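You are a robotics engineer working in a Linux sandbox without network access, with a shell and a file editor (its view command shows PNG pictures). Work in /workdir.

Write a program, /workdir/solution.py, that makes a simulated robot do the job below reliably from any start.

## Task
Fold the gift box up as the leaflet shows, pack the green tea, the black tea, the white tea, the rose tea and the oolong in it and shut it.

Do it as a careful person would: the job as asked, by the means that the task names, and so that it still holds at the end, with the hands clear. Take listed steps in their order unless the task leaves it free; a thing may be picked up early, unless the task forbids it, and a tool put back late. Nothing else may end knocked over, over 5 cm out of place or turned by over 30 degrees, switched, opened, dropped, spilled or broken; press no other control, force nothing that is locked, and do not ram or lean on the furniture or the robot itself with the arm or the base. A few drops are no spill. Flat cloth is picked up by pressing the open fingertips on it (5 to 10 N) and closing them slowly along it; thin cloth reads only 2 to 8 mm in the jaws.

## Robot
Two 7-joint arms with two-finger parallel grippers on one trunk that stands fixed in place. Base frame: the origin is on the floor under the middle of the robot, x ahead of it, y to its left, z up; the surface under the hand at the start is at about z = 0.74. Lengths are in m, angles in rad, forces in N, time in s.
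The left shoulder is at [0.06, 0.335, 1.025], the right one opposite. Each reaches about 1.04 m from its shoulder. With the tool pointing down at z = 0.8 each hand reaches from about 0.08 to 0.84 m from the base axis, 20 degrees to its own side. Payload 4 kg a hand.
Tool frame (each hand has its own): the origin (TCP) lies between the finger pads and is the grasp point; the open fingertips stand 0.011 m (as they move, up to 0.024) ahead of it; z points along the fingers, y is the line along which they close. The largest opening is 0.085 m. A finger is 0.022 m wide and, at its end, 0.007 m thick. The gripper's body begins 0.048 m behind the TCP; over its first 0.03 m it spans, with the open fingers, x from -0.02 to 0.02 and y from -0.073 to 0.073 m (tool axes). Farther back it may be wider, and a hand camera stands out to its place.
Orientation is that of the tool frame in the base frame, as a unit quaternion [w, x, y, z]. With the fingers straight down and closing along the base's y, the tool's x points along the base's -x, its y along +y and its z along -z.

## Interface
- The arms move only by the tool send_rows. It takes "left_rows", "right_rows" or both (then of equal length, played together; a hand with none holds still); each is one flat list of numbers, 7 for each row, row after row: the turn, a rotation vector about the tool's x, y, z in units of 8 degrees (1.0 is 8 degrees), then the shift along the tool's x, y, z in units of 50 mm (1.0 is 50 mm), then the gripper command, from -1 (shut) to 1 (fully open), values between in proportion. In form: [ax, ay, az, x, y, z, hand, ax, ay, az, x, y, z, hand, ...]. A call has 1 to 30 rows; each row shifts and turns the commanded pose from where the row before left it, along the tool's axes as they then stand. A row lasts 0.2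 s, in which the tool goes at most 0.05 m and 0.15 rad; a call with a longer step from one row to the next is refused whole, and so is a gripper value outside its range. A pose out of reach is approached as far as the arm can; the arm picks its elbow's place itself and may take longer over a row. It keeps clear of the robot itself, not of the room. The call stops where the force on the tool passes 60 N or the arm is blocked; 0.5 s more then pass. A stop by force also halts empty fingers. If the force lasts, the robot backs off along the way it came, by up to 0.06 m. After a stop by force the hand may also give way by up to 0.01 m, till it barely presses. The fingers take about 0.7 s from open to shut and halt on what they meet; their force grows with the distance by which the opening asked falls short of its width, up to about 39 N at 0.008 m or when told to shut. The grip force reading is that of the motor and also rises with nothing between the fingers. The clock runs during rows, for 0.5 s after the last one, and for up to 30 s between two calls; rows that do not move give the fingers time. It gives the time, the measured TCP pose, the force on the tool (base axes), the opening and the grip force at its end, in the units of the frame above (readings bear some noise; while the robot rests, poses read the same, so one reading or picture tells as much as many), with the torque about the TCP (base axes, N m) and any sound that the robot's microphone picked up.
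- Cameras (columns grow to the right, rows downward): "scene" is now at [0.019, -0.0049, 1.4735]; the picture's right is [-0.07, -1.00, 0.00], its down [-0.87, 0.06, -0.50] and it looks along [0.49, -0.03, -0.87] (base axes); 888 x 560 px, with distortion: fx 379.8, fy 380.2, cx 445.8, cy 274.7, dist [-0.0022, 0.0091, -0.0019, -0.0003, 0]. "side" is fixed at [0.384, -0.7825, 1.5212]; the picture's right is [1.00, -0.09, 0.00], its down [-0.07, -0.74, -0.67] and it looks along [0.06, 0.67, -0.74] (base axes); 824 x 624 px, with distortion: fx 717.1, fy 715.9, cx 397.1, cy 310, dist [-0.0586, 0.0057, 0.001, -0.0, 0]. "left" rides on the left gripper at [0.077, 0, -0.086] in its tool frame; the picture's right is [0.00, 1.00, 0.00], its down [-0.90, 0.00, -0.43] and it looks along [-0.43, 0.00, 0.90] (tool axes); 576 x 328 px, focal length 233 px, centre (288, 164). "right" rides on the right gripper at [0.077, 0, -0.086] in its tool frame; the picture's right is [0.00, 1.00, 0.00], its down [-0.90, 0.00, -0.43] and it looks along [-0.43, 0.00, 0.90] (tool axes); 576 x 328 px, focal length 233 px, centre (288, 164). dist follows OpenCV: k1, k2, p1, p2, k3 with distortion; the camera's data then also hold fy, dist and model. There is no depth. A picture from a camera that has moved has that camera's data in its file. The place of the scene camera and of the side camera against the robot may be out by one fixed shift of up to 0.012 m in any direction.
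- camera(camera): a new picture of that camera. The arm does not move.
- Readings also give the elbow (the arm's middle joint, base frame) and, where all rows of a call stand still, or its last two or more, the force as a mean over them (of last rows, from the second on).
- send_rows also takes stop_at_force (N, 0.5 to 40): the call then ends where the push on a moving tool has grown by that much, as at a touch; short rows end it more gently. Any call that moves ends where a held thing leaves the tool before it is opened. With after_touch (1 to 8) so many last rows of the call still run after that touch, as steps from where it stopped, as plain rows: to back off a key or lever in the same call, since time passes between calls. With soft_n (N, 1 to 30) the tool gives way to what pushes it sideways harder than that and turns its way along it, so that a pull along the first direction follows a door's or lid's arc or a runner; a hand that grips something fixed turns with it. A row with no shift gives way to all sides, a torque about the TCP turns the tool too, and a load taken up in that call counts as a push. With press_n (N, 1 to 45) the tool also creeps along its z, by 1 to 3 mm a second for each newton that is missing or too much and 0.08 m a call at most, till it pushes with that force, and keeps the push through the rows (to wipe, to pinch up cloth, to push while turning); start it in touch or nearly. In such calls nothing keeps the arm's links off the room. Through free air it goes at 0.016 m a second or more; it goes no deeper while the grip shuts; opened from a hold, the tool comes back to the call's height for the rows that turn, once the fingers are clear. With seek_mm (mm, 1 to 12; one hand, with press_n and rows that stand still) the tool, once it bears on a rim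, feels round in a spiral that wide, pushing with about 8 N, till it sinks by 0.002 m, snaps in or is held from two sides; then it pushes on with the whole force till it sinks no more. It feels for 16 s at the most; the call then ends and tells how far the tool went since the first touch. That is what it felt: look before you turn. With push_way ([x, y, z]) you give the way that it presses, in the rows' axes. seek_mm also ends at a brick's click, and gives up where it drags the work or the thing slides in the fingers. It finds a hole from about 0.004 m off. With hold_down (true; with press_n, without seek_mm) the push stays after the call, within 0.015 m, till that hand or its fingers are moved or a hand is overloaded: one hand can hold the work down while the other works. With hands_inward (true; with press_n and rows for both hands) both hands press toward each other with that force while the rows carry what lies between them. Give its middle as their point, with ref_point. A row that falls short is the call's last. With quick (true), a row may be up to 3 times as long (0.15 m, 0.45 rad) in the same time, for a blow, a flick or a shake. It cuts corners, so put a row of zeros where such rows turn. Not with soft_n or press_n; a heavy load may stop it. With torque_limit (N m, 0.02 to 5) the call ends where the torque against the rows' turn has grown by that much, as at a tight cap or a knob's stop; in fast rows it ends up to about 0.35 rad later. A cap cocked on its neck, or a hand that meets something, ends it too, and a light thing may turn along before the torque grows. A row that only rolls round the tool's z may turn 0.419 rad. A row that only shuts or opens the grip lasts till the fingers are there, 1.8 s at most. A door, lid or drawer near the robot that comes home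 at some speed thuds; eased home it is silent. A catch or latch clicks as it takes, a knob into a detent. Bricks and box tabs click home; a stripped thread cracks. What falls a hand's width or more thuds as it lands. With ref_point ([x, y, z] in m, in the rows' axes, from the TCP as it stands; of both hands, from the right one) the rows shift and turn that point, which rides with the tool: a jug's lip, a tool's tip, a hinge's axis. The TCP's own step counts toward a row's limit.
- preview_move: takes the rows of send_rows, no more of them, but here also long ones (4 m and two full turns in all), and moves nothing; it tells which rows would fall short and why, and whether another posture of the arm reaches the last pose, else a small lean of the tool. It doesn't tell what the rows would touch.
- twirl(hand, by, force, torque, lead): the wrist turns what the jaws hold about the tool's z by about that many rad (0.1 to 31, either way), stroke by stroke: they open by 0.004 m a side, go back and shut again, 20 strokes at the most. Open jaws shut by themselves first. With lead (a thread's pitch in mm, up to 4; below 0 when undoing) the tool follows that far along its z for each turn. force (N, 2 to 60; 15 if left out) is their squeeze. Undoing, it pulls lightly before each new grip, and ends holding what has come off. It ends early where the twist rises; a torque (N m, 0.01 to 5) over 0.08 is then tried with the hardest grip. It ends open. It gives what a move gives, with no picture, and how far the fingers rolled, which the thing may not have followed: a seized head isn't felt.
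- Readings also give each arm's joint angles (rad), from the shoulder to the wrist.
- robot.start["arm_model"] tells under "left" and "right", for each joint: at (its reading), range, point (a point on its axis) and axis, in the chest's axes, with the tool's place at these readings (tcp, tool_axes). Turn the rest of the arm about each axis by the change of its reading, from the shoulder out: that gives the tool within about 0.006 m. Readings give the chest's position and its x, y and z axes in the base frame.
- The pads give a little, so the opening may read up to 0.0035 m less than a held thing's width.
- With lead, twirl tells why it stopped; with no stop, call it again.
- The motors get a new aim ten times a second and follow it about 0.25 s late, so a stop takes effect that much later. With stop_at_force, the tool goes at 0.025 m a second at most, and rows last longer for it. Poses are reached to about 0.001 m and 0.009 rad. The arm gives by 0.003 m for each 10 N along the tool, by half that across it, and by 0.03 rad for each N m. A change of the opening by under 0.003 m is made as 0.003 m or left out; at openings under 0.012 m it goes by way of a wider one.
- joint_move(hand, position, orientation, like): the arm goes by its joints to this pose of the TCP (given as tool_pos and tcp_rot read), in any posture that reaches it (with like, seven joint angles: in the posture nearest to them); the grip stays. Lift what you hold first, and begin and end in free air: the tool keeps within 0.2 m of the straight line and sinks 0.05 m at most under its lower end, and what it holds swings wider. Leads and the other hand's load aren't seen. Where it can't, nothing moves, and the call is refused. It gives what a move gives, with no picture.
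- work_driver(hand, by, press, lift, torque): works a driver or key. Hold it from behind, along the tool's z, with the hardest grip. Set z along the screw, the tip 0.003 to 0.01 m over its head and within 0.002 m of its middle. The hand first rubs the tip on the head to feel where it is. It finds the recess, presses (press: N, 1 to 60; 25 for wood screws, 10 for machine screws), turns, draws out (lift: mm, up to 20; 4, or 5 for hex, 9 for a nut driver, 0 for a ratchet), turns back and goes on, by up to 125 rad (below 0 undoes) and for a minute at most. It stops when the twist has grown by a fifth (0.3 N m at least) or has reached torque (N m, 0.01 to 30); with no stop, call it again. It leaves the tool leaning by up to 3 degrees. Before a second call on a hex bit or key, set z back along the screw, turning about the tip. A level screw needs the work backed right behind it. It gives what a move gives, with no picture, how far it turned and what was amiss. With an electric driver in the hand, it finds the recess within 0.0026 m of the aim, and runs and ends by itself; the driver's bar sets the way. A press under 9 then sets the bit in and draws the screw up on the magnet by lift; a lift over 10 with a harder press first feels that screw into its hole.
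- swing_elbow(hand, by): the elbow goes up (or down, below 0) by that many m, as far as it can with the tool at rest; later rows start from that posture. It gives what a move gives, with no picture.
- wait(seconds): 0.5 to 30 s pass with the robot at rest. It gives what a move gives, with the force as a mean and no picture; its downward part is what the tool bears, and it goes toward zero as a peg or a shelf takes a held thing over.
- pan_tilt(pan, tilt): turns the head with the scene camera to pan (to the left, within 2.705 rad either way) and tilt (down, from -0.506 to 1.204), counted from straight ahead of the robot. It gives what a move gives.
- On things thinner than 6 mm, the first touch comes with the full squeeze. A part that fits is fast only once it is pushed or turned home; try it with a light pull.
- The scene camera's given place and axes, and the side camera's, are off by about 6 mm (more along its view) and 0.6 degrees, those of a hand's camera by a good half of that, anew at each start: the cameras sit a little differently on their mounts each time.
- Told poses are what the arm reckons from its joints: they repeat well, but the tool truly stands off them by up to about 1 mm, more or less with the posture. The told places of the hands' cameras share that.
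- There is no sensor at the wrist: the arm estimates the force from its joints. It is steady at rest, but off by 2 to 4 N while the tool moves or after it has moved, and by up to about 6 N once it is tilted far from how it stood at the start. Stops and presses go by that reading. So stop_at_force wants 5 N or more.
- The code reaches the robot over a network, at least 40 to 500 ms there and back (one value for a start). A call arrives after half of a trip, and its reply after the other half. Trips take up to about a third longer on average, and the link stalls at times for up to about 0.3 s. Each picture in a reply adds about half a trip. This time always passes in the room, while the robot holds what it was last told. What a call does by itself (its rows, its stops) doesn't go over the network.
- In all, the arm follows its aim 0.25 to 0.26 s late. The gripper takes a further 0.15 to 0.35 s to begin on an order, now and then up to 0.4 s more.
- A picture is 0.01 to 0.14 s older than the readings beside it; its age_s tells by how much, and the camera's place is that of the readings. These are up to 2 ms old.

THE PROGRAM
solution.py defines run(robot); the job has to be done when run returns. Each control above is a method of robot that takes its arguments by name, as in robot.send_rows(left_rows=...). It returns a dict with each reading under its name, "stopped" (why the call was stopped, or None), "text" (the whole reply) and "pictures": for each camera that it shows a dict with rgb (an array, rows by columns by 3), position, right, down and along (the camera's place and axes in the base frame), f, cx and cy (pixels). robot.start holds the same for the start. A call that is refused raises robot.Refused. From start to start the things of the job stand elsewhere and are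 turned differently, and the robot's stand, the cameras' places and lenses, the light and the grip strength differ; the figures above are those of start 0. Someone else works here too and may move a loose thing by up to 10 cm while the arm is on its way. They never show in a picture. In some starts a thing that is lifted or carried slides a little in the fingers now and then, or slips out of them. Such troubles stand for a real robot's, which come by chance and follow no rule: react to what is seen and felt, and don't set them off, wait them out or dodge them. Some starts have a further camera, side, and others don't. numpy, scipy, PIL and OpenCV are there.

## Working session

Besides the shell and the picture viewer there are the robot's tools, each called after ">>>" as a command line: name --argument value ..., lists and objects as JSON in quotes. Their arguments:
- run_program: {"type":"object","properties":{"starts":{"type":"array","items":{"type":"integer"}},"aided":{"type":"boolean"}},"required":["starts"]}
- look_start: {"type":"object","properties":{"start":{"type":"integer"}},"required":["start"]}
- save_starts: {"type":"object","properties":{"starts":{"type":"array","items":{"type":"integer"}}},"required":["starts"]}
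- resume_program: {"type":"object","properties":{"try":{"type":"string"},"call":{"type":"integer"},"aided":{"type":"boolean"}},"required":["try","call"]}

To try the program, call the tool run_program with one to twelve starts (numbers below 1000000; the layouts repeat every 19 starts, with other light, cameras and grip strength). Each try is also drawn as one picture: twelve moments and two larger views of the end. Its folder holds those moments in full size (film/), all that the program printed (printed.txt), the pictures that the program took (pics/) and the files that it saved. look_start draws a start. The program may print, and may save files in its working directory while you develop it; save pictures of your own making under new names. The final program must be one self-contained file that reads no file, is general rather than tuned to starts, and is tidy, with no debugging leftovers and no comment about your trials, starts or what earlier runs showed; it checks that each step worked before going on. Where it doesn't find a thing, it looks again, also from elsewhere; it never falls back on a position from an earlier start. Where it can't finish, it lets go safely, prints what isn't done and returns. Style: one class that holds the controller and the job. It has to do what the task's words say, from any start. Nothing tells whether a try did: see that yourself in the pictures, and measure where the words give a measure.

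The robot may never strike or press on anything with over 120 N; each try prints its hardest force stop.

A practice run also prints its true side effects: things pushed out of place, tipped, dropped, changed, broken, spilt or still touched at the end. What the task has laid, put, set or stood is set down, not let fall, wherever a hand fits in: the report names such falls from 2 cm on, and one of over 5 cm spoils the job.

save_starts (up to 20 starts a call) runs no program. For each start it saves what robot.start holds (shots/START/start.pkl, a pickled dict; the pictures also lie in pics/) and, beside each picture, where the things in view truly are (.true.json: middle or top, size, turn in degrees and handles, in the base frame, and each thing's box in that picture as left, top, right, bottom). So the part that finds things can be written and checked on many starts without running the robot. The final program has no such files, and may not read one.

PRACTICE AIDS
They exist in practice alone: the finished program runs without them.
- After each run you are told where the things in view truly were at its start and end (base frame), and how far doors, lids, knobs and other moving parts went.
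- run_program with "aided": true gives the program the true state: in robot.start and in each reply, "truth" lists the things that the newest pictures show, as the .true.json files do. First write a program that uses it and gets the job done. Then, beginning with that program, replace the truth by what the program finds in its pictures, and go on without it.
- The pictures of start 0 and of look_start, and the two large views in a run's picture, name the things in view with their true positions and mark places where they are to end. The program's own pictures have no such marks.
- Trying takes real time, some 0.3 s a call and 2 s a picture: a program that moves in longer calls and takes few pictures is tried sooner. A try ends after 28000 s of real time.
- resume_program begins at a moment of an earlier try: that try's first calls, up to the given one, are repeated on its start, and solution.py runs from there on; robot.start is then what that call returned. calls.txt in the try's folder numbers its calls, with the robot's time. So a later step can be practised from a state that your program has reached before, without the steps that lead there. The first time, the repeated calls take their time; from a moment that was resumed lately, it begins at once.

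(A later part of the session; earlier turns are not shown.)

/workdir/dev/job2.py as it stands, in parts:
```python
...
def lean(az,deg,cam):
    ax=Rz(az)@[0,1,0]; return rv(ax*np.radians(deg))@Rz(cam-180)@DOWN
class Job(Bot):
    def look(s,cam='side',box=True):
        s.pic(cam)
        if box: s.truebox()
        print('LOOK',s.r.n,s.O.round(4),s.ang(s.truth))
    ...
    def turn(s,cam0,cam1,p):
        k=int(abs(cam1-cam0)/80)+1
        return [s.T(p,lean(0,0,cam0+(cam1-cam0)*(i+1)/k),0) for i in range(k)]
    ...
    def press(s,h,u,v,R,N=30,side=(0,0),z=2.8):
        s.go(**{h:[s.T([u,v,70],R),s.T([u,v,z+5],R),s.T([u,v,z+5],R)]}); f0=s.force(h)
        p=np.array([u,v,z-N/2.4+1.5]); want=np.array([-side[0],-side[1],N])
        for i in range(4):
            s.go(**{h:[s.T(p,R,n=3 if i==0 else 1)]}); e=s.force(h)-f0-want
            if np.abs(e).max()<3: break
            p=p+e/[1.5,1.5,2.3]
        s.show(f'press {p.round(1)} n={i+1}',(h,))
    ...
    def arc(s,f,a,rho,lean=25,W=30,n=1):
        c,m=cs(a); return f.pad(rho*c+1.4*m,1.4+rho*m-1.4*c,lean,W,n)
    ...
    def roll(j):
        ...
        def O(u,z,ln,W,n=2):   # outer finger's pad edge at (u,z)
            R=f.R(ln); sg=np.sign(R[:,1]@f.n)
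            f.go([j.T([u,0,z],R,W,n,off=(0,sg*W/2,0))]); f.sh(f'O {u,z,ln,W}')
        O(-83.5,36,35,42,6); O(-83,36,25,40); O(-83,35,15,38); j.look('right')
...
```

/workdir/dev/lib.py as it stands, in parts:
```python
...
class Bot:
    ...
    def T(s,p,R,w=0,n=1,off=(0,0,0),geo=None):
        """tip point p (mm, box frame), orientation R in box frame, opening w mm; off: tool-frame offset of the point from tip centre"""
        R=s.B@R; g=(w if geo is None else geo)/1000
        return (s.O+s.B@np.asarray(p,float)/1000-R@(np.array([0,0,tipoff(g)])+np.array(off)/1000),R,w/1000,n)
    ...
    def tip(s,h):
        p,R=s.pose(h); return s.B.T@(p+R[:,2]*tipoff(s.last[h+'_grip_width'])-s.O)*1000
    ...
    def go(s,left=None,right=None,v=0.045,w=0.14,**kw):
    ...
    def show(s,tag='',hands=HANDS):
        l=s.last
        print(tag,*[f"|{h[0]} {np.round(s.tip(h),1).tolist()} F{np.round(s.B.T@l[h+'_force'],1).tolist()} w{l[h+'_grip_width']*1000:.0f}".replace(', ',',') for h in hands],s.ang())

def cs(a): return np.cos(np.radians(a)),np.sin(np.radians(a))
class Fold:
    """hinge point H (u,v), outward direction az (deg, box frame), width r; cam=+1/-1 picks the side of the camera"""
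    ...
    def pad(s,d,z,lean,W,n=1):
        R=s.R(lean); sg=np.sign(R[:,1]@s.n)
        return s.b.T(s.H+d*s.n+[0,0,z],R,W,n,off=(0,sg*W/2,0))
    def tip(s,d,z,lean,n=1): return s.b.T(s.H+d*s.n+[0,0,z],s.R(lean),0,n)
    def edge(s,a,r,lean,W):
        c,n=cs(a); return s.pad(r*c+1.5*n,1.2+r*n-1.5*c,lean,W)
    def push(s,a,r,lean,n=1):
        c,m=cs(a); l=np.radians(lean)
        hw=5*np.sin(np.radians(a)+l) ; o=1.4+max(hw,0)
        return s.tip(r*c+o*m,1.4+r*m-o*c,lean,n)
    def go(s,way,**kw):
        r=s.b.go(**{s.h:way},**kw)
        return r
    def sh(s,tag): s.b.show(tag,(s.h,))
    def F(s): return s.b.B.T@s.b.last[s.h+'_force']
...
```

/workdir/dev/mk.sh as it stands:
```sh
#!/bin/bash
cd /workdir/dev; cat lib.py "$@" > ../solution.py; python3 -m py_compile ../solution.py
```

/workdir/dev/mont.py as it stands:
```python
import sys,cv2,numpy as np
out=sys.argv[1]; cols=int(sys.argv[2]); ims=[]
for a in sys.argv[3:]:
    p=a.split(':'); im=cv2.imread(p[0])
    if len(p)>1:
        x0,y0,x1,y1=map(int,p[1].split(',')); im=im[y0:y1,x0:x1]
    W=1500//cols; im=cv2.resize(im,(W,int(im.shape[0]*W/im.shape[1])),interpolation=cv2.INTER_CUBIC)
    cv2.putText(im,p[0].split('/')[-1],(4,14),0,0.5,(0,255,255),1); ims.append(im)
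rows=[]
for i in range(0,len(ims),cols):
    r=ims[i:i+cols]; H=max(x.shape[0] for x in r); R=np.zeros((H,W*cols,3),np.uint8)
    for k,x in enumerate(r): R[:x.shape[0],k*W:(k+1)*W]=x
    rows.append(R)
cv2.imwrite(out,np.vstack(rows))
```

>>> resume_program --try "037_start12" --call 54 --aided true

```text
start 12: the program ran to its end; ended at 157 s after 28 calls; force stops 0; side effects: gb box is still touched; picture: runs/038_start12/film.png
truly, at the start (base frame, m): gift box middle [0.471, -0.014, 0.741], turned -84.0 degrees; green tea middle [0.501, 0.21, 0.748], turned 168.0 degrees; gift box inside top [0.473, -0.014, 0.743], turned -84.0 degrees; black tea middle [0.411, 0.303, 0.748], turned -75.0 degrees; white tea middle [0.583, 0.335, 0.748], turned 116.0 degrees; rose tea middle [0.588, -0.208, 0.748], turned -134.0 degrees; oolong middle [0.475, -0.318, 0.748], turned -174.0 degrees; gift box right side middle [0.482, -0.126, 0.741], turned to 0.0 degrees (shut 90.0, open 0.0); gift box right back ear middle [0.584, -0.116, 0.741], turned to 0.0 degrees (shut 90.0, open 0.0); gift box right front ear middle [0.378, -0.137, 0.741], turned to -0.0 degrees (shut 90.0, open 0.0); gift box back wall middle [0.574, -0.004, 0.741], turned to -0.0 degrees (shut 90.0, open 0.0); gift box right lid wing middle [0.685, -0.097, 0.741], turned to 0.0 degrees (shut 90.0, open 0.0); gift box front wall middle [0.368, -0.024, 0.741], turned to -0.0 degrees (shut 90.0, open 0.0); gift box left side middle [0.46, 0.099, 0.741], turned to 0.0 degrees (shut 90.0, open 0.0); gift box wall top middle [0.344, -0.027, 0.741], turned to -0.0 degrees (shut 90.0, open 0.0); gift box lid middle [0.671, 0.006, 0.741], turned to 0.0 degrees (shut 90.0, open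 0.0)
truly, at the end (base frame, m): gift box middle [0.469, -0.014, 0.741], turned -84.0 degrees; green tea middle [0.501, 0.21, 0.748], turned 168.0 degrees; gift box inside top [0.47, -0.014, 0.743], turned -84.0 degrees; black tea middle [0.411, 0.303, 0.748], turned -75.0 degrees; white tea middle [0.583, 0.335, 0.748], turned 116.0 degrees; rose tea middle [0.588, -0.208, 0.748], turned -134.0 degrees; oolong middle [0.475, -0.318, 0.748], turned -174.0 degrees; gift box front wall middle [0.366, -0.025, 0.742], turned to 1.1 degrees (shut 90.0, open 0.0); gift box left back ear middle [0.539, 0.062, 0.764], turned to 91.8 degrees (shut 90.0, open 0.0); gift box back wall middle [0.571, -0.003, 0.741], turned to 0.0 degrees (shut 90.0, open 0.0); gift box inner wall middle [0.333, -0.028, 0.764], turned to 68.1 degrees (shut 90.0, open 0.0); gift box wall top middle [0.341, -0.027, 0.743], turned to 6.9 degrees (shut 90.0, open 0.0); gift box right front ear middle [0.399, -0.086, 0.763], turned to 92.5 degrees (shut 90.0, open 0.0); gift box left front ear middle [0.385, 0.043, 0.764], turned to 91.6 degrees (shut 90.0, open 0.0); gift box right back ear middle [0.553, -0.073, 0.763], turned to 92.3 degrees (shut 90.0, open 0.0); gift box left side middle [0.459, 0.078, 0.763], turned to 87.6 degrees (shut 90.0, open 0.0)
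truly, parts that move: gift box right side turns from 90 (shut) to 0 (open) degrees: 0 at the start, 0 to 156.1 on the way, 89.1 at the end; gift box right back ear turns from 90 (shut) to 0 (open) degrees: 0 at the start, -63.6 to 163.5 on the way, 92.3 at the end; gift box right front ear turns from 90 (shut) to 0 (open) degrees: -0 at the start, -63.7 to 163.6 on the way, 92.5 at the end; gift box back wall turns from 90 (shut) to 0 (open) degrees: -0 at the start, -0 to -0 on the way, 0 at the end; gift box right lid wing turns from 90 (shut) to 0 (open) degrees: 0 at the start, 0 to 0 on the way, 0 at the end; gift box front wall turns from 90 (shut) to 0 (open) degrees: -0 at the start, -0 to 7.3 on the way, 1.1 at the end; gift box left side turns from 90 (shut) to 0 (open) degrees: 0 at the start, 0 to 153.1 on the way, 87.6 at the end; gift box wall top turns from 90 (shut) to 0 (open) degrees: -0 at the start, -0 to 18.9 on the way, 6.9 at the end
,5.0] F[3.5,1.3,35.3] w0 box[0,-1,1]-84 lbe=92 rbe=92 ls=88 rs=89 lfe=92 rfe=92
push |r [-129.2,-1.3,1.3] F[-13.1,-0.5,4.2] w86 box[0,-1,1]-84 lbe=92 lfe=92 rfe=92 rbe=92 ls=88
creased |r [-70.6,0.3,28.7] F[-4.4,-0.7,2.9] w86 box[0,-1,1]-84 iw=122 fw=2 lbe=92 wt=19 lfe=92 rfe=92 rbe=92 ls=88
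LOOK 10 [ 0.469 -0.014  0.74 ] box[0,0,1]-84 iw=68 wt=8 lbe=92 lfe=92 rfe=92 rbe=92 ls=88
up 30 |r [-99.8,-0.7,55.7] F[1.1,-0.4,0.0] w85 box[0,0,1]-84 iw=75 lbe=92 fw=2 wt=8 rfe=92 lfe=92 rbe=92 ls=88
up 45 |r [-87.2,-0.3,64.1] F[-0.3,-0.2,0.3] w85 box[0,0,1]-84 iw=90 lbe=92 fw=7 wt=11 lfe=92 rfe=92 rbe=92 ls=88
up 60 |r [-72.4,-0.7,66.4] F[-0.6,-0.3,2.0] w85 box[0,0,1]-84 lbe=92 iw=108 fw=7 wt=14 rfe=92 lfe=92 rbe=92 ls=88
up 75 |r [-60.6,-0.7,66.0] F[0.5,0.5,2.6] w85 box[0,0,1]-84 lbe=92 iw=113 fw=2 rfe=92 lfe=92 rbe=92 ls=88 wt=13
up 87 |r [-52.0,0.5,64.1] F[0.7,0.0,1.9] w85 box[0,0,1]-84 lbe=92 lfe=92 fw=1 rfe=92 rbe=92 ls=88 iw=68 wt=7
O (-83.5, 37, 45, 85) |r [-54.4,0.3,67.5] F[1.3,-0.1,1.4] w85 box[0,0,1]-84 lbe=92 lfe=92 fw=1 rfe=92 rbe=92 iw=68 ls=88 wt=7
O (-83.5, 37, 45, 40) |r [-69.4,-0.4,51.7] F[2.3,0.3,1.1] w41 box[0,0,1]-84 lbe=92 iw=68 fw=1 wt=7 lfe=92 rfe=92 rbe=92 ls=88
O (-83, 37, 35, 37) |r [-67.9,-0.6,48.3] F[2.2,-1.2,1.8] w37 box[0,0,1]-84 lbe=92 fw=1 iw=68 rfe=92 lfe=92 wt=7 rbe=92 ls=88
O (-83, 37, 25, 36) |r [-67.3,0.0,45.0] F[1.6,-1.0,0.9] w37 box[0,0,1]-84 lbe=92 fw=1 iw=68 lfe=92 rfe=92 wt=7 rbe=92 ls=88
O (-83, 36, 15, 35) |r [-66.7,-0.7,40.7] F[0.8,-0.1,1.8] w37 box[0,0,1]-84 lbe=92 fw=1 iw=68 rfe=92 lfe=92 wt=7 rbe=92 ls=88
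LOOK 21 [ 0.469 -0.014  0.74 ] box[0,0,1]-84 lbe=92 fw=1 iw=68 rfe=92 lfe=92 wt=7 rbe=92 ls=88
O (-83, 30, 6, 32) |r [-67.0,-0.1,32.0] F[0.6,-1.6,1.3] w32 box[0,0,1]-84 lbe=92 fw=1 rfe=92 lfe=92 iw=68 wt=7 rbe=92 ls=88
O (-83, 27, 2, 28) |r [-69.7,-0.1,27.9] F[0.5,-1.1,-0.3] w28 box[0,0,1]-84 lbe=92 fw=1 rfe=92 lfe=92 iw=68 wt=7 rbe=92 ls=88
O (-83, 24, 0, 23) |r [-72.1,-0.4,23.9] F[2.1,1.6,0.8] w23 box[0,0,1]-84 fw=1 lbe=92 iw=68 rfe=92 lfe=92 wt=7 rbe=92 ls=88
O (-83, 23, 0, 17) |r [-74.7,0.1,23.5] F[1.6,-0.5,0.2] w17 box[0,0,1]-84 fw=1 lbe=92 iw=68 rfe=92 lfe=92 wt=7 rbe=92 ls=88
O (-83, 24, 0, 13) |r [-76.9,0.3,25.0] F[2.6,-0.4,-0.4] w13 box[0,0,1]-84 fw=1 lbe=92 iw=68 wt=7 lfe=92 rfe=92 rbe=92 ls=88
O (-82, 25, 0, 8) |r [-78.4,-0.1,25.2] F[1.4,-0.9,-0.1] w7 box[0,0,1]-84 fw=1 lbe=92 iw=68 wt=7 rfe=92 lfe=92 rbe=92 ls=88
LOOK 28 [ 0.469 -0.014  0.74 ] box[0,0,1]-84 fw=1 lbe=92 iw=68 wt=7 rfe=92 lfe=92 rbe=92 ls=88
```

```bash
cd /workdir
cat > dev/job4.py <<'E'
class Job4(Job3):
    def crease(j,top=120):
        RH=lean(30,25,360)
        j.press('left',42,10,RH,38,(-5,0))
        f=Fold(j,'right',(-124.5,0),180,46.5,cam=-1); r=f.r; W=85
        f.go([f.pad(r+6,60,5,W),f.pad(r+6,5,5,W,2),f.pad(r+6,-2,5,W,2)]); f0=f.F()@f.n
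        pre=9
        f.go([f.pad(r-pre,-2,5,W,3)]); f.sh('push')
        f.go([f.edge(a,r-pre,min(5,10-a*0.25),W) for a in (10,20,30,40,50,55)]); f.sh('lifted')
        f.go([f.pad(r+5,22,10,W),f.pad(r+18,30,30,W),f.tip(r+22,30,35,4)]); j.look('right')
        j.go(left=[j.T([42,10,30],RH)]); j.press('left',-97,0,RH,25)
        f.go([f.tip(r+15,5,35),f.tip(r-6,5,35,2)]+[f.push(a,30,35,2) for a in (35,50,65,80,95,110,top)]); f.sh('creased')
        f.go([f.push(a,30,35) for a in (90,60,40)]); j.look('right')
        j.go(left=[j.T([-97,0,30],RH),j.T([-60,0,70],RH)]); j.press('left',42,10,RH,30,(-3,0))
    def roll(j):
        f=Fold(j,'right',(-81.5,0),180,47,cam=-1); W=85
        for a,rho in ((15,58),(30,52),(45,45),(60,38),(75,36),(87,36)):
            f.go([f.push(a,rho,38,2)]); f.sh(f'up {a}')
        def O(u,z,ln,W,n=2):   # outer finger's pad edge at (u,z)
            R=f.R(ln); sg=np.sign(R[:,1]@f.n)
            f.go([j.T([u,0,z],R,W,n,off=(0,sg*W/2,0))]); f.sh(f'O {u,z,ln,W}')
        f.go([f.push(60,36,38,2)])
        f.go([j.arc(f,55,36,38,85,6),j.arc(f,70,36,42,85,2)])
        O(-83.5,37,45,85,2); O(-83.5,37,45,40,6); O(-83,37,35,37); O(-83,37,25,36); O(-83,36,15,35); j.look('right')
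        O(-83,30,6,32); O(-83,27,2,28); O(-83,24,0,23,3); O(-83,23,0,17,3); O(-83,24,0,13,3); O(-82,25,0,8,4)
        j.look('right')
def run(robot):
    j=Job4(robot); j.look(); j.crease(); j.roll()
E
dev/mk.sh job2.py job3.py job4.py
```

```text
(no output)
```

>>> resume_program --try "037_start12" --call 54 --aided true

```text
start 12: the program ran to its end; ended at 177 s after 43 calls; force stops 0; side effects: gb box is still touched; gb box inner is still touched; picture: runs/039_start12/film.png
truly, at the start (base frame, m): gift box middle [0.471, -0.014, 0.741], turned -84.0 degrees; green tea middle [0.501, 0.21, 0.748], turned 168.0 degrees; gift box inside top [0.473, -0.014, 0.743], turned -84.0 degrees; black tea middle [0.411, 0.303, 0.748], turned -75.0 degrees; white tea middle [0.583, 0.335, 0.748], turned 116.0 degrees; rose tea middle [0.588, -0.208, 0.748], turned -134.0 degrees; oolong middle [0.475, -0.318, 0.748], turned -174.0 degrees; gift box right side middle [0.482, -0.126, 0.741], turned to 0.0 degrees (shut 90.0, open 0.0); gift box right back ear middle [0.584, -0.116, 0.741], turned to 0.0 degrees (shut 90.0, open 0.0); gift box right front ear middle [0.378, -0.137, 0.741], turned to -0.0 degrees (shut 90.0, open 0.0); gift box back wall middle [0.574, -0.004, 0.741], turned to -0.0 degrees (shut 90.0, open 0.0); gift box right lid wing middle [0.685, -0.097, 0.741], turned to 0.0 degrees (shut 90.0, open 0.0); gift box front wall middle [0.368, -0.024, 0.741], turned to -0.0 degrees (shut 90.0, open 0.0); gift box left side middle [0.46, 0.099, 0.741], turned to 0.0 degrees (shut 90.0, open 0.0); gift box wall top middle [0.344, -0.027, 0.741], turned to -0.0 degrees (shut 90.0, open 0.0); gift box lid middle [0.671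, 0.006, 0.741], turned to 0.0 degrees (shut 90.0, open 0.0)
truly, at the end (base frame, m): gift box middle [0.465, -0.009, 0.741], turned -84.0 degrees; green tea middle [0.501, 0.21, 0.748], turned 168.0 degrees; gift box inside top [0.466, -0.009, 0.743], turned -84.0 degrees; black tea middle [0.411, 0.303, 0.748], turned -75.0 degrees; white tea middle [0.583, 0.335, 0.748], turned 116.0 degrees; rose tea middle [0.588, -0.208, 0.748], turned -134.0 degrees; oolong middle [0.475, -0.318, 0.748], turned -174.0 degrees; gift box wall top middle [0.385, -0.018, 0.785], turned to 90.8 degrees (shut 90.0, open 0.0); gift box inner wall middle [0.405, -0.016, 0.772], turned to 39.4 degrees (shut 90.0, open 0.0); gift box front wall middle [0.382, -0.018, 0.763], turned to 86.6 degrees (shut 90.0, open 0.0); gift box left back ear middle [0.535, 0.065, 0.763], turned to 91.7 degrees (shut 90.0, open 0.0); gift box back wall middle [0.567, 0.002, 0.742], turned to 0.1 degrees (shut 90.0, open 0.0); gift box left front ear middle [0.38, 0.046, 0.763], turned to 89.4 degrees (shut 90.0, open 0.0); gift box right front ear middle [0.394, -0.082, 0.763], turned to 89.4 degrees (shut 90.0, open 0.0); gift box right back ear middle [0.549, -0.068, 0.763], turned to 92.2 degrees (shut 90.0, open 0.0); gift box left side middle [0.455, 0.081, 0.763], turned to 90.5 degrees (shut 90.0, open 0.0)
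truly, parts that move: gift box right side turns from 90 (shut) to 0 (open) degrees: 0 at the start, 0 to 89.1 on the way, 89.1 at the end; gift box right back ear turns from 90 (shut) to 0 (open) degrees: 0 at the start, 0 to 92.3 on the way, 92.2 at the end; gift box right front ear turns from 90 (shut) to 0 (open) degrees: -0 at the start, -0 to 92.5 on the way, 89.4 at the end; gift box back wall turns from 90 (shut) to 0 (open) degrees: -0 at the start, -0 to 0.1 on the way, 0.1 at the end; gift box right lid wing turns from 90 (shut) to 0 (open) degrees: 0 at the start, 0 to 0 on the way, 0 at the end; gift box front wall turns from 90 (shut) to 0 (open) degrees: -0 at the start, -0 to 86.9 on the way, 86.6 at the end; gift box left side turns from 90 (shut) to 0 (open) degrees: 0 at the start, 0 to 90.5 on the way, 90.5 at the end; gift box wall top turns from 90 (shut) to 0 (open) degrees: -0 at the start, -0 to 98 on the way, 90.8 at the end
.74 ] box[0,0,2]-83 iw=13 wt=44 lfe=92 rfe=92 ls=88 rs=89 lbe=92 rbe=92
press [ 35.2  13.8 -13.6] n=3 |l [42.3,10.8,5.2] F[1.5,0.1,29.8] w0 box[-3,2,1]-84 iw=13 wt=42 lbe=92 fw=3 rbe=92 ls=88 rfe=92 lfe=92
up 15 |r [-140.3,-0.5,11.6] F[-2.3,-2.0,2.6] w0 box[-3,2,1]-84 iw=14 wt=52 fw=5 lbe=92 rbe=92 ls=88 rfe=92 lfe=92
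up 30 |r [-131.7,-0.4,22.4] F[-1.1,0.8,-0.4] w0 box[-3,2,1]-84 iw=14 wt=61 fw=17 lbe=92 rbe=92 rfe=92 ls=88 lfe=92
up 45 |r [-122.7,-0.8,29.3] F[-7.6,-1.2,3.4] w0 box[-3,2,1]-84 iw=15 wt=73 fw=27 lbe=92 rbe=92 rfe=92 lfe=92 ls=88
up 60 |r [-112.6,-0.7,34.3] F[-11.0,-2.6,8.9] w0 box[-3,2,1]-84 wt=94 iw=15 fw=39 lbe=92 rfe=92 rbe=92 lfe=92 ls=88
up 75 |r [-102.3,-0.8,41.1] F[-11.8,-3.7,16.9] w0 box[-3,2,1]-84 wt=97 iw=13 fw=55 lbe=92 rfe=92 rbe=92 lfe=92 ls=88
up 87 |r [-91.2,-0.9,46.0] F[-6.8,-3.6,20.5] w0 box[-3,2,1]-84 wt=92 iw=12 fw=70 lbe=92 rfe=92 lfe=95 rbe=92 ls=88
O (-83.5, 37, 45, 85) |r [-54.7,-0.7,70.4] F[-0.6,-1.2,7.1] w85 box[-2,2,1]-84 iw=10 wt=65 lbe=92 fw=86 rfe=92 rbe=92 lfe=91 ls=88
O (-83.5, 37, 45, 40) |r [-69.6,0.4,53.3] F[0.6,0.3,5.0] w42 box[-2,2,1]-84 iw=10 wt=63 fw=79 lbe=92 rfe=92 lfe=92 rbe=92 ls=88
O (-83, 37, 35, 37) |r [-68.0,-0.2,49.0] F[0.9,-0.1,5.4] w38 box[-2,2,1]-84 iw=12 wt=70 fw=81 lbe=92 rfe=92 lfe=92 rbe=92 ls=88
O (-83, 37, 25, 36) |r [-67.2,-0.2,46.5] F[0.6,-1.0,4.4] w38 box[-2,2,1]-84 iw=13 wt=76 fw=81 lbe=92 rfe=92 lfe=92 rbe=92 ls=88
O (-83, 36, 15, 35) |r [-65.4,0.1,43.4] F[0.2,-0.5,5.3] w37 box[-2,2,1]-84 iw=14 wt=83 fw=83 lbe=92 rfe=92 lfe=92 rbe=92 ls=88
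LOOK 36 [ 0.467 -0.009  0.74 ] box[0,0,1]-84 iw=14 wt=83 fw=83 lbe=92 rfe=92 lfe=92 rbe=92 ls=88
O (-83, 30, 6, 32) |r [-65.9,-2.2,36.8] F[1.3,-5.5,10.7] w35 box[0,0,1]-84 wt=92 iw=20 fw=84 lbe=92 rfe=91 lfe=91 rbe=92 ls=90
O (-83, 27, 2, 28) |r [-67.3,-1.6,35.3] F[-1.0,-6.1,15.0] w30 box[0,0,1]-84 wt=92 iw=26 fw=86 lbe=92 rfe=91 lfe=91 rbe=92 ls=90
O (-83, 24, 0, 23) |r [-65.7,-0.9,30.8] F[6.1,-4.1,11.6] w25 box[0,0,1]-84 wt=91 iw=36 fw=86 lbe=92 rfe=89 lfe=89 rbe=92 ls=90
O (-83, 23, 0, 17) |r [-65.7,-0.7,29.4] F[10.5,-3.3,11.2] w21 box[-1,0,1]-84 wt=91 iw=42 fw=87 lbe=92 lfe=89 rfe=89 rbe=92 ls=90
O (-83, 24, 0, 13) |r [-66.6,-0.7,30.6] F[13.8,-1.3,8.8] w20 box[-1,0,1]-84 wt=91 iw=41 fw=87 lbe=92 lfe=89 rfe=89 rbe=92 ls=90
O (-82, 25, 0, 8) |r [-67.0,-0.7,31.4] F[15.3,-1.1,8.7] w19 box[-2,0,1]-84 wt=91 iw=39 fw=87 lbe=92 lfe=89 rfe=89 rbe=92 ls=90
LOOK 43 [ 0.465 -0.009  0.74 ] box[0,0,1]-84 wt=91 iw=39 fw=87 lbe=92 lfe=89 rfe=89 rbe=92 ls=90
```

```bash
cd /workdir; head -12 runs/039_start12/printed.txt; ls runs/039_start12/pics runs/039_start12/film; python3 dev/mont.py /tmp/m.png 2 $(ls runs/039_start12/pics/*right.png | tail -4)
```

```text
LOOK 1 [ 0.469 -0.013  0.74 ] box[0,0,2]-84 ls=88 rfe=92 lbe=92 lfe=92 rs=89
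press [ 33.1  14.5 -18.6] n=3 |l [42.4,10.6,5.0] F[3.5,1.3,35.3] w0 box[0,-1,1]-84 lbe=92 rbe=92 ls=88 rs=89 lfe=92 rfe=92
push |r [-129.2,-1.3,1.3] F[-13.1,-0.5,4.2] w86 box[0,-1,1]-84 lbe=92 lfe=92 rfe=92 rbe=92 ls=88
lifted |r [-113.5,-0.9,30.5] F[-11.0,-2.3,7.6] w86 box[0,-1,1]-84 iw=27 wt=26 lbe=92 lfe=92 rfe=92 rbe=92 ls=88
LOOK 10 [ 0.469 -0.014  0.74 ] box[0,0,1]-84 lbe=92 iw=12 rbe=92 ls=88 wt=10 fw=1 rs=89 lfe=92
press [-99.3   3.3  -7. ] n=2 |l [-96.8,0.7,5.5] F[0.6,-0.3,23.1] w0 box[-3,2,2]-84 wt=10 lfe=92 iw=12 rfe=92 ls=88 rs=89 lbe=92 rbe=92
creased |r [-116.5,-0.2,29.4] F[-4.8,-0.7,2.0] w0 box[0,3,2]-83 iw=24 fw=15 wt=86 lfe=92 rfe=92 ls=88 rs=89 lbe=92 rbe=92
LOOK 17 [ 0.469 -0.011  0.74 ] box[0,0,2]-83 iw=13 wt=44 lfe=92 rfe=92 ls=88 rs=89 lbe=92 rbe=92
press [ 35.2  13.8 -13.6] n=3 |l [42.3,10.8,5.2] F[1.5,0.1,29.8] w0 box[-3,2,1]-84 iw=13 wt=42 lbe=92 fw=3 rbe=92 ls=88 rfe=92 lfe=92
up 15 |r [-140.3,-0.5,11.6] F[-2.3,-2.0,2.6] w0 box[-3,2,1]-84 iw=14 wt=52 fw=5 lbe=92 rbe=92 ls=88 rfe=92 lfe=92
up 30 |r [-131.7,-0.4,22.4] F[-1.1,0.8,-0.4] w0 box[-3,2,1]-84 iw=14 wt=61 fw=17 lbe=92 rbe=92 rfe=92 ls=88 lfe=92
up 45 |r [-122.7,-0.8,29.3] F[-7.6,-1.2,3.4] w0 box[-3,2,1]-84 iw=15 wt=73 fw=27 lbe=92 rbe=92 rfe=92 lfe=92 ls=88
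runs/039_start12/film:
00_117s.png
01_125s.png
02_125s.png
03_133s.png
04_141s.png
05_149s.png
06_149s.png
07_157s.png
08_166s.png
09_175s.png
10_175s.png
11_177s.png

runs/039_start12/pics:
074_side.json
074_side.png
085_right.json
085_right.png
093_right.json
093_right.png
115_right.json
115_right.png
123_right.json
123_right.png
```

View /workdir/runs/039_start12/film.png

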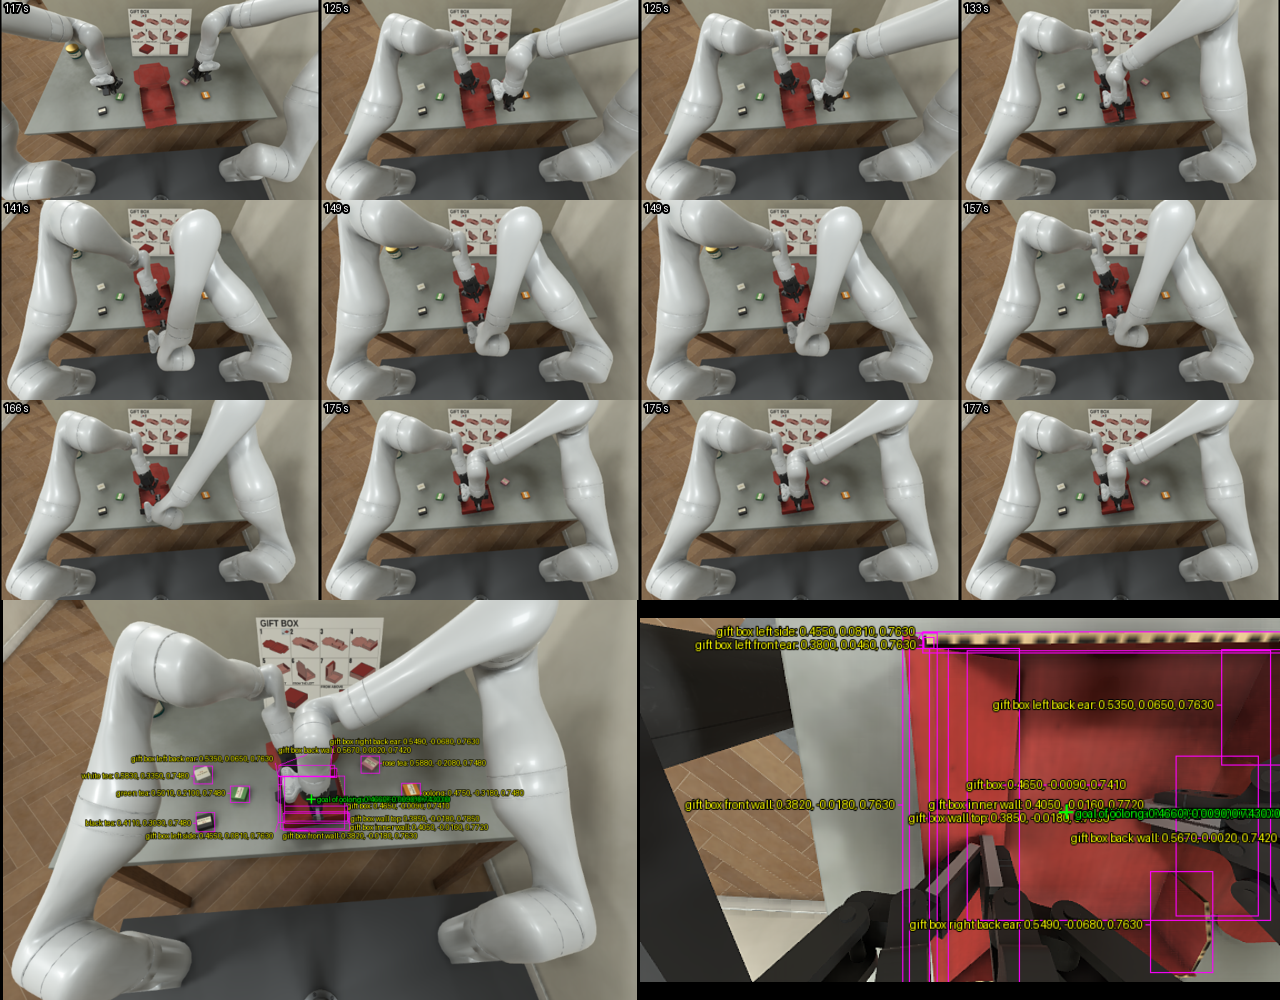

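```bash
cd /workdir
cat > dev/job5.py <<'E'
def chain(*links):
    """point (u,z) at the end of links (angle,length) from hinge A, and the outer normal there"""
    p=np.array([-81.5,1.4]); th=0
    for a,l in links:
        th+=a; c,n=cs(th); p=p+l*np.array([-c,n])
    return p,np.array([-n,-c])
class Job5(Job3):
    def ball(j,c,R,n=1):
        return j.T(np.array(c,float)+6*R[:,2],R,0,n)
    def on(j,A,B,C,rho,v,R,N=0,n=1):
        p,nn=chain((A,43),(B,6.7),(C,rho)); c=p+nn*(7.4-N/1.8)
        return j.ball([c[0],v,c[1]],R,n)
    def crease(j,top=100):
        RH=lean(0,35,270); RF=lean(180,38,90)
        j.go(left=j.turn(360,270,[40,160,130]))
        j.press('left',15,0,RH,38,(-5,0))
        f=Fold(j,'right',(-124.5,0),180,46.5,cam=-1); r=f.r; W=85
        f.go([f.pad(r+6,60,5,W),f.pad(r+6,5,5,W,2),f.pad(r+6,-2,5,W,2)]); f0=f.F()@f.n
        pre=9
        f.go([f.pad(r-pre,-2,5,W,3)]); f.sh('push')
        f.go([f.edge(a,r-pre,min(5,10-a*0.25),W) for a in (10,20,30,40,50,55)]); f.sh('lifted')
        f.go([f.pad(r+5,22,10,W),f.pad(r+18,30,30,W),f.tip(r+22,30,38,4)]); j.look('right')
        j.go(left=[j.T([15,0,30],RH)]); j.press('left',-102,0,RH,30); j.look('right')
        f.go([j.ball([-185,0,9],RF),j.ball([-165,0,9],RF,2)]); f.sh('under')
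        for B in (25,45,65,85,top):
            f.go([j.on(0,B,15,33-(B-25)*0.1,0,RF,7,2)]); f.sh(f'B {B}')
        f.go([j.on(0,B,15,33-(B-25)*0.1,0,RF,0) for B in (80,60,35)]); j.look('right')
        j.go(left=[j.T([-102,0,30],RH),j.T([-60,0,70],RH)]); j.press('left',15,0,RH,30,(-3,0)); j.look('right')
    def roll(j):
        RF=lean(180,38,90); RK=lean(0,40,270); RH=lean(0,35,270); vF=-28
        j.go(right=[j.on(0,30,13,31,vF,RF)])
        for A,B in ((0,50),(20,55),(45,58),(70,62),(85,70),(86,88)):
            j.go(right=[j.on(A,B,15,31-(A+B-50)*0.1,vF,RF,4+(B-50)/8,2)]); j.show(f'up {A,B}',('right',))
        j.go(left=[j.T([15,0,65],RK),j.on(87,88,15,31,0,RK,-25),j.on(87,88,15,31,0,RK,6,3)]); j.show('landed')
        j.go(right=[j.on(86,88,15,18,vF,RF,-20),j.ball([-100,0,58],RF),j.ball([-100,0,36],RF),j.ball([-89,0,36],RF,2)]); j.show('backstop'); j.look('right')
        for C,N in ((30,8),(45,9),(60,10),(70,12),(80,14),(90,16),(90,22)):
            s=np.sin(np.radians(C))
            j.go(left=[j.on(90,90,C,31-(C-15)*0.1,0,RK,N,2)],right=[j.ball([-88.9+N*s/1.6,0,36],RF,2)]); j.show(f'C {C} {N}')
        j.look('right')
        j.go(left=[j.on(90,90,90,24,0,RK,-10,3)],right=[j.ball([-95,0,36],RF,3)]); j.show('off'); j.look('right')
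def run(robot):
    j=Job5(robot); j.look(); j.crease(); j.roll()
E
dev/mk.sh job2.py job3.py job5.py
```

```text
(no output)
```

>>> resume_program --try "037_start12" --call 54 --aided true

```text
start 12: the program ran to its end; ended at 177 s after 50 calls; force stops 0; side effects: none; picture: runs/040_start12/film.png
truly, at the start (base frame, m): gift box middle [0.471, -0.014, 0.741], turned -84.0 degrees; green tea middle [0.501, 0.21, 0.748], turned 168.0 degrees; gift box inside top [0.473, -0.014, 0.743], turned -84.0 degrees; black tea middle [0.411, 0.303, 0.748], turned -75.0 degrees; white tea middle [0.583, 0.335, 0.748], turned 116.0 degrees; rose tea middle [0.588, -0.208, 0.748], turned -134.0 degrees; oolong middle [0.475, -0.318, 0.748], turned -174.0 degrees; gift box right side middle [0.482, -0.126, 0.741], turned to 0.0 degrees (shut 90.0, open 0.0); gift box right back ear middle [0.584, -0.116, 0.741], turned to 0.0 degrees (shut 90.0, open 0.0); gift box right front ear middle [0.378, -0.137, 0.741], turned to -0.0 degrees (shut 90.0, open 0.0); gift box back wall middle [0.574, -0.004, 0.741], turned to -0.0 degrees (shut 90.0, open 0.0); gift box right lid wing middle [0.685, -0.097, 0.741], turned to 0.0 degrees (shut 90.0, open 0.0); gift box front wall middle [0.368, -0.024, 0.741], turned to -0.0 degrees (shut 90.0, open 0.0); gift box left side middle [0.46, 0.099, 0.741], turned to 0.0 degrees (shut 90.0, open 0.0); gift box wall top middle [0.344, -0.027, 0.741], turned to -0.0 degrees (shut 90.0, open 0.0); gift box lid middle [0.671, 0.006, 0.741], turned to 0.0 degrees (shut 90.0, open 0.0)
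truly, at the end (base frame, m): gift box middle [0.465, -0.011, 0.742], turned -84.0 degrees; green tea middle [0.501, 0.21, 0.748], turned 168.0 degrees; gift box inside top [0.467, -0.01, 0.743], turned -84.0 degrees; black tea middle [0.411, 0.303, 0.748], turned -75.0 degrees; white tea middle [0.583, 0.335, 0.748], turned 116.0 degrees; rose tea middle [0.588, -0.208, 0.748], turned -134.0 degrees; oolong middle [0.475, -0.318, 0.748], turned -174.0 degrees; gift box inner wall middle [0.325, -0.025, 0.765], turned to 14.4 degrees (shut 90.0, open 0.0); gift box front wall middle [0.362, -0.021, 0.742], turned to 0.1 degrees (shut 90.0, open 0.0); gift box wall top middle [0.338, -0.023, 0.744], turned to 44.7 degrees (shut 90.0, open 0.0); gift box right front ear middle [0.395, -0.083, 0.763], turned to 92.5 degrees (shut 90.0, open 0.0); gift box left front ear middle [0.381, 0.047, 0.764], turned to 91.6 degrees (shut 90.0, open 0.0); gift box right side middle [0.474, -0.102, 0.763], turned to 89.1 degrees (shut 90.0, open 0.0); gift box left side middle [0.456, 0.081, 0.763], turned to 87.5 degrees (shut 90.0, open 0.0); gift box right back ear middle [0.549, -0.07, 0.763], turned to 92.2 degrees (shut 90.0, open 0.0); gift box left back ear middle [0.535, 0.065, 0.764], turned to 91.8 degrees (shut 90.0, open 0.0)
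truly, parts that move: gift box right side turns from 90 (shut) to 0 (open) degrees: 0 at the start, 0 to 89.1 on the way, 89.1 at the end; gift box right back ear turns from 90 (shut) to 0 (open) degrees: 0 at the start, 0 to 92.3 on the way, 92.2 at the end; gift box right front ear turns from 90 (shut) to 0 (open) degrees: -0 at the start, -0 to 92.5 on the way, 92.5 at the end; gift box back wall turns from 90 (shut) to 0 (open) degrees: -0 at the start, -0 to -0 on the way, 0 at the end; gift box right lid wing turns from 90 (shut) to 0 (open) degrees: 0 at the start, 0 to 0 on the way, 0 at the end; gift box front wall turns from 90 (shut) to 0 (open) degrees: -0 at the start, -0 to 8.5 on the way, 0.1 at the end; gift box left side turns from 90 (shut) to 0 (open) degrees: 0 at the start, 0 to 87.6 on the way, 87.5 at the end; gift box wall top turns from 90 (shut) to 0 (open) degrees: -0 at the start, -0 to 92.9 on the way, 44.7 at the end
 rfe=92
up (0, 50) |r [-143.8,-28.3,28.1] F[0.1,-0.0,1.3] w0 box[0,0,1]-84 iw=16 wt=52 fw=4 rbe=92 lbe=92 rfe=92 rs=89 ls=88
up (20, 55) |r [-125.7,-28.5,46.7] F[-0.3,0.4,2.8] w0 box[0,0,1]-84 iw=20 wt=68 fw=8 rbe=92 lbe=92 rfe=92 rs=89 ls=88
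up (45, 58) |r [-99.0,-28.8,59.1] F[2.7,-0.8,2.0] w0 box[0,0,1]-84 iw=14 rfe=92 wt=45 rbe=92 lbe=92 rs=89 ls=88
up (70, 62) |r [-71.3,-28.3,58.3] F[0.7,-0.1,1.1] w0 box[0,0,1]-84 rfe=92 iw=14 rbe=92 lbe=92 wt=45 rs=89 ls=88
up (85, 70) |r [-56.6,-28.3,50.3] F[1.8,0.8,1.4] w0 box[0,0,1]-84 rfe=92 rbe=92 lbe=92 iw=14 wt=45 rs=89 ls=88
up (86, 88) |r [-56.2,-27.6,40.0] F[2.3,-0.5,1.8] w0 box[0,0,1]-84 rfe=92 iw=14 wt=45 rbe=92 lbe=92 rs=89 ls=88
landed |l [-50.8,-0.1,38.5] F[0.4,0.9,1.2] w0 |r [-55.8,-27.8,40.0] F[1.8,-0.2,1.9] w0 box[-1,1,2]-84 rfe=92 iw=14 wt=45 lfe=92 rs=89 ls=88 rbe=92 lbe=92
backstop |l [-50.6,-0.1,39.0] F[0.5,0.8,1.4] w0 |r [-85.7,-0.2,31.1] F[0.9,0.7,1.3] w0 box[-1,1,2]-84 iw=14 wt=45 rfe=92 lfe=92 rs=89 ls=88 rbe=92 lbe=92
LOOK 40 [ 0.465 -0.011  0.74 ] box[0,0,2]-84 iw=14 wt=45 rfe=92 lfe=92 rs=89 ls=88 rbe=92 lbe=92
C 30 8 |l [-51.8,0.1,27.2] F[0.3,0.7,1.4] w0 |r [-83.3,-0.1,31.4] F[1.9,0.7,1.2] w0 box[0,0,2]-84 iw=14 wt=45 rfe=92 lfe=92 rs=89 ls=88 rbe=92 lbe=92
C 45 9 |l [-57.8,-0.3,21.5] F[0.5,0.3,0.5] w0 |r [-81.1,-0.6,31.3] F[1.7,0.6,0.9] w0 box[0,0,2]-84 iw=14 wt=45 rfe=92 lfe=92 rs=89 ls=88 rbe=92 lbe=92
C 60 10 |l [-63.9,-0.2,17.9] F[0.8,0.4,0.5] w0 |r [-80.2,-0.7,31.4] F[1.5,0.3,0.7] w0 box[0,0,2]-84 iw=14 wt=45 rfe=92 lfe=92 rs=89 ls=88 rbe=92 lbe=92
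C 70 12 |l [-69.9,0.0,15.6] F[1.5,1.5,0.8] w0 |r [-78.9,-0.9,31.4] F[1.6,0.2,1.9] w0 box[0,0,2]-84 iw=14 wt=45 rfe=92 lfe=92 rs=89 ls=88 rbe=92 lbe=92
C 80 14 |l [-73.8,0.4,15.9] F[3.4,1.1,-0.2] w0 |r [-78.3,-0.2,31.6] F[-0.8,1.2,3.1] w0 box[0,0,2]-84 iw=14 wt=45 rfe=92 lfe=92 rs=89 ls=88 rbe=92 lbe=92
C 90 16 |l [-75.9,1.0,15.8] F[8.6,1.5,-0.9] w0 |r [-79.7,0.4,31.8] F[-5.8,0.4,4.1] w0 box[0,0,2]-84 iw=14 wt=45 rfe=92 lfe=92 rs=89 ls=88 rbe=92 lbe=92
C 90 22 |l [-75.5,1.9,15.6] F[13.8,1.7,-3.2] w0 |r [-79.4,1.3,31.6] F[-11.4,0.5,4.7] w0 box[0,0,2]-84 iw=14 wt=45 lfe=92 rfe=92 ls=88 rs=89 lbe=92 rbe=92
LOOK 48 [ 0.465 -0.011  0.74 ] box[0,0,2]-84 iw=14 wt=45 lfe=92 rfe=92 ls=88 rs=89 lbe=92 rbe=92
off |l [-66.8,0.9,15.4] F[-1.1,2.3,0.8] w0 |r [-91.8,-0.4,31.7] F[2.7,0.6,2.0] w0 box[0,0,2]-84 iw=14 wt=45 rfe=92 lfe=92 rs=89 ls=88 rbe=92 lbe=92
LOOK 50 [ 0.465 -0.011  0.74 ] box[0,0,2]-84 iw=14 wt=45 rfe=92 lfe=92 rs=89 ls=88 rbe=92 lbe=92
```

```bash
cd /workdir; cat $(ls -d runs/* | tail -1)/printed.txt | sed -E 's/ (lbe|rbe)=[0-9]+//g' | head -24
```

```text
LOOK 1 [ 0.469 -0.013  0.74 ] box[0,0,2]-84 ls=88 rfe=92 lfe=92 rs=89
press [  8.3   3.7 -20.4] n=3 |l [14.8,0.2,2.8] F[3.2,2.1,36.6] w0 box[0,0,1]-84 ls=88 rs=89 rfe=92 lfe=92
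push |r [-129.3,-0.7,1.5] F[-14.1,-0.8,3.3] w86 box[0,0,1]-84 lfe=92 rfe=92 ls=88
lifted |r [-112.6,-0.6,31.5] F[-11.5,-1.8,7.9] w86 box[0,0,1]-84 iw=31 wt=24 lfe=92 rfe=92 ls=88
LOOK 11 [ 0.469 -0.013  0.74 ] box[0,0,1]-84 iw=14 wt=9 ls=88 rs=89 fw=1 rfe=92
press [-103.9    3.3  -11.8] n=2 |l [-102.8,0.6,2.8] F[-1.7,1.2,29.7] w0 box[-2,1,2]-84 wt=9 rfe=92 iw=14 lfe=92 rs=89 ls=88
LOOK 16 [ 0.467 -0.012  0.74 ] box[0,0,2]-84 wt=9 rfe=92 iw=14 lfe=92 rs=89 ls=88
under |r [-163.2,-1.0,4.3] F[-1.0,-0.3,1.0] w0 box[0,0,2]-84 iw=21 wt=15 rfe=92 lfe=92 rs=89 ls=88
B 25 |r [-156.1,-0.5,17.1] F[0.1,-1.4,-2.2] w0 box[0,0,2]-84 iw=30 wt=24 rfe=92 lfe=92 rs=89 ls=88
B 45 |r [-145.5,-0.4,26.2] F[-1.1,-1.1,-2.1] w0 box[0,0,2]-84 fw=1 iw=33 wt=39 rfe=92 lfe=92 rs=89 ls=88
B 65 |r [-133.8,-0.3,30.4] F[-3.0,-0.2,-0.1] w0 box[0,0,2]-84 iw=33 wt=57 rfe=92 lfe=92 rs=89 ls=88
B 85 |r [-122.5,-0.1,30.8] F[-3.0,0.1,0.2] w0 box[0,0,2]-84 iw=32 wt=76 rfe=92 lfe=92 rs=89 ls=88
B 100 |r [-113.3,0.4,29.2] F[-3.6,-0.9,2.7] w0 box[0,0,2]-84 iw=30 wt=93 rfe=92 lfe=92 rs=89 ls=88
LOOK 24 [ 0.467 -0.012  0.74 ] box[0,0,2]-84 iw=15 wt=45 rfe=92 lfe=92 rs=89 ls=88
press [ 10.1   2.5 -15.6] n=3 |l [14.3,0.2,2.7] F[1.1,3.1,30.3] w0 box[-1,0,1]-84 iw=15 wt=45 rs=89 ls=88 rfe=92
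LOOK 30 [ 0.466 -0.012  0.74 ] box[0,0,1]-84 iw=15 wt=45 rs=89 ls=88 rfe=92
up (0, 50) |r [-143.8,-28.3,28.1] F[0.1,-0.0,1.3] w0 box[0,0,1]-84 iw=16 wt=52 fw=4 rfe=92 rs=89 ls=88
up (20, 55) |r [-125.7,-28.5,46.7] F[-0.3,0.4,2.8] w0 box[0,0,1]-84 iw=20 wt=68 fw=8 rfe=92 rs=89 ls=88
up (45, 58) |r [-99.0,-28.8,59.1] F[2.7,-0.8,2.0] w0 box[0,0,1]-84 iw=14 rfe=92 wt=45 rs=89 ls=88
up (70, 62) |r [-71.3,-28.3,58.3] F[0.7,-0.1,1.1] w0 box[0,0,1]-84 rfe=92 iw=14 wt=45 rs=89 ls=88
up (85, 70) |r [-56.6,-28.3,50.3] F[1.8,0.8,1.4] w0 box[0,0,1]-84 rfe=92 iw=14 wt=45 rs=89 ls=88
up (86, 88) |r [-56.2,-27.6,40.0] F[2.3,-0.5,1.8] w0 box[0,0,1]-84 rfe=92 iw=14 wt=45 rs=89 ls=88
landed |l [-50.8,-0.1,38.5] F[0.4,0.9,1.2] w0 |r [-55.8,-27.8,40.0] F[1.8,-0.2,1.9] w0 box[-1,1,2]-84 rfe=92 iw=14 wt=45 lfe=92 rs=89 ls=88
backstop |l [-50.6,-0.1,39.0] F[0.5,0.8,1.4] w0 |r [-85.7,-0.2,31.1] F[0.9,0.7,1.3] w0 box[-1,1,2]-84 iw=14 wt=45 rfe=92 lfe=92 rs=89 ls=88
```

```bash
cd /workdir
python3 - <<'E'
s=open('dev/job5.py').read()
s=s.replace("""        j.go(right=[j.on(0,30,13,31,vF,RF)])
        for A,B in ((0,50),(20,55),(45,58),(70,62),(85,70),(86,88)):
            j.go(right=[j.on(A,B,15,31-(A+B-50)*0.1,vF,RF,4+(B-50)/8,2)]); j.show(f'up {A,B}',('right',))""",
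"""        j.go(right=[j.on(0,30,13,18,vF,RF)])
        for A,B,rho,N in ((0,55,17,5),(15,62,16,7),(30,66,15,8),(45,68,14,9),(60,70,13,10),(75,74,12,11),(87,84,11,13)):
            j.go(right=[j.on(A,B,15,rho,vF,RF,N,2)]); j.show(f'up {A,B}',('right',))""")
s=s.replace("j.on(86,88,15,18,vF,RF,-20)","j.on(86,88,15,11,vF,RF,-20)")
open('dev/job5.py','w').write(s)
E
dev/mk.sh job2.py job3.py job5.py
cat > dev/p.sh <<'E'
#!/bin/bash
cat $(ls -d /workdir/runs/* | tail -1)/printed.txt | sed -E 's/ (lbe|rbe)=[0-9]+//g' | sed -n "${1:-1,200}p"
E
chmod +x dev/p.sh
```

```text
(no output)
```

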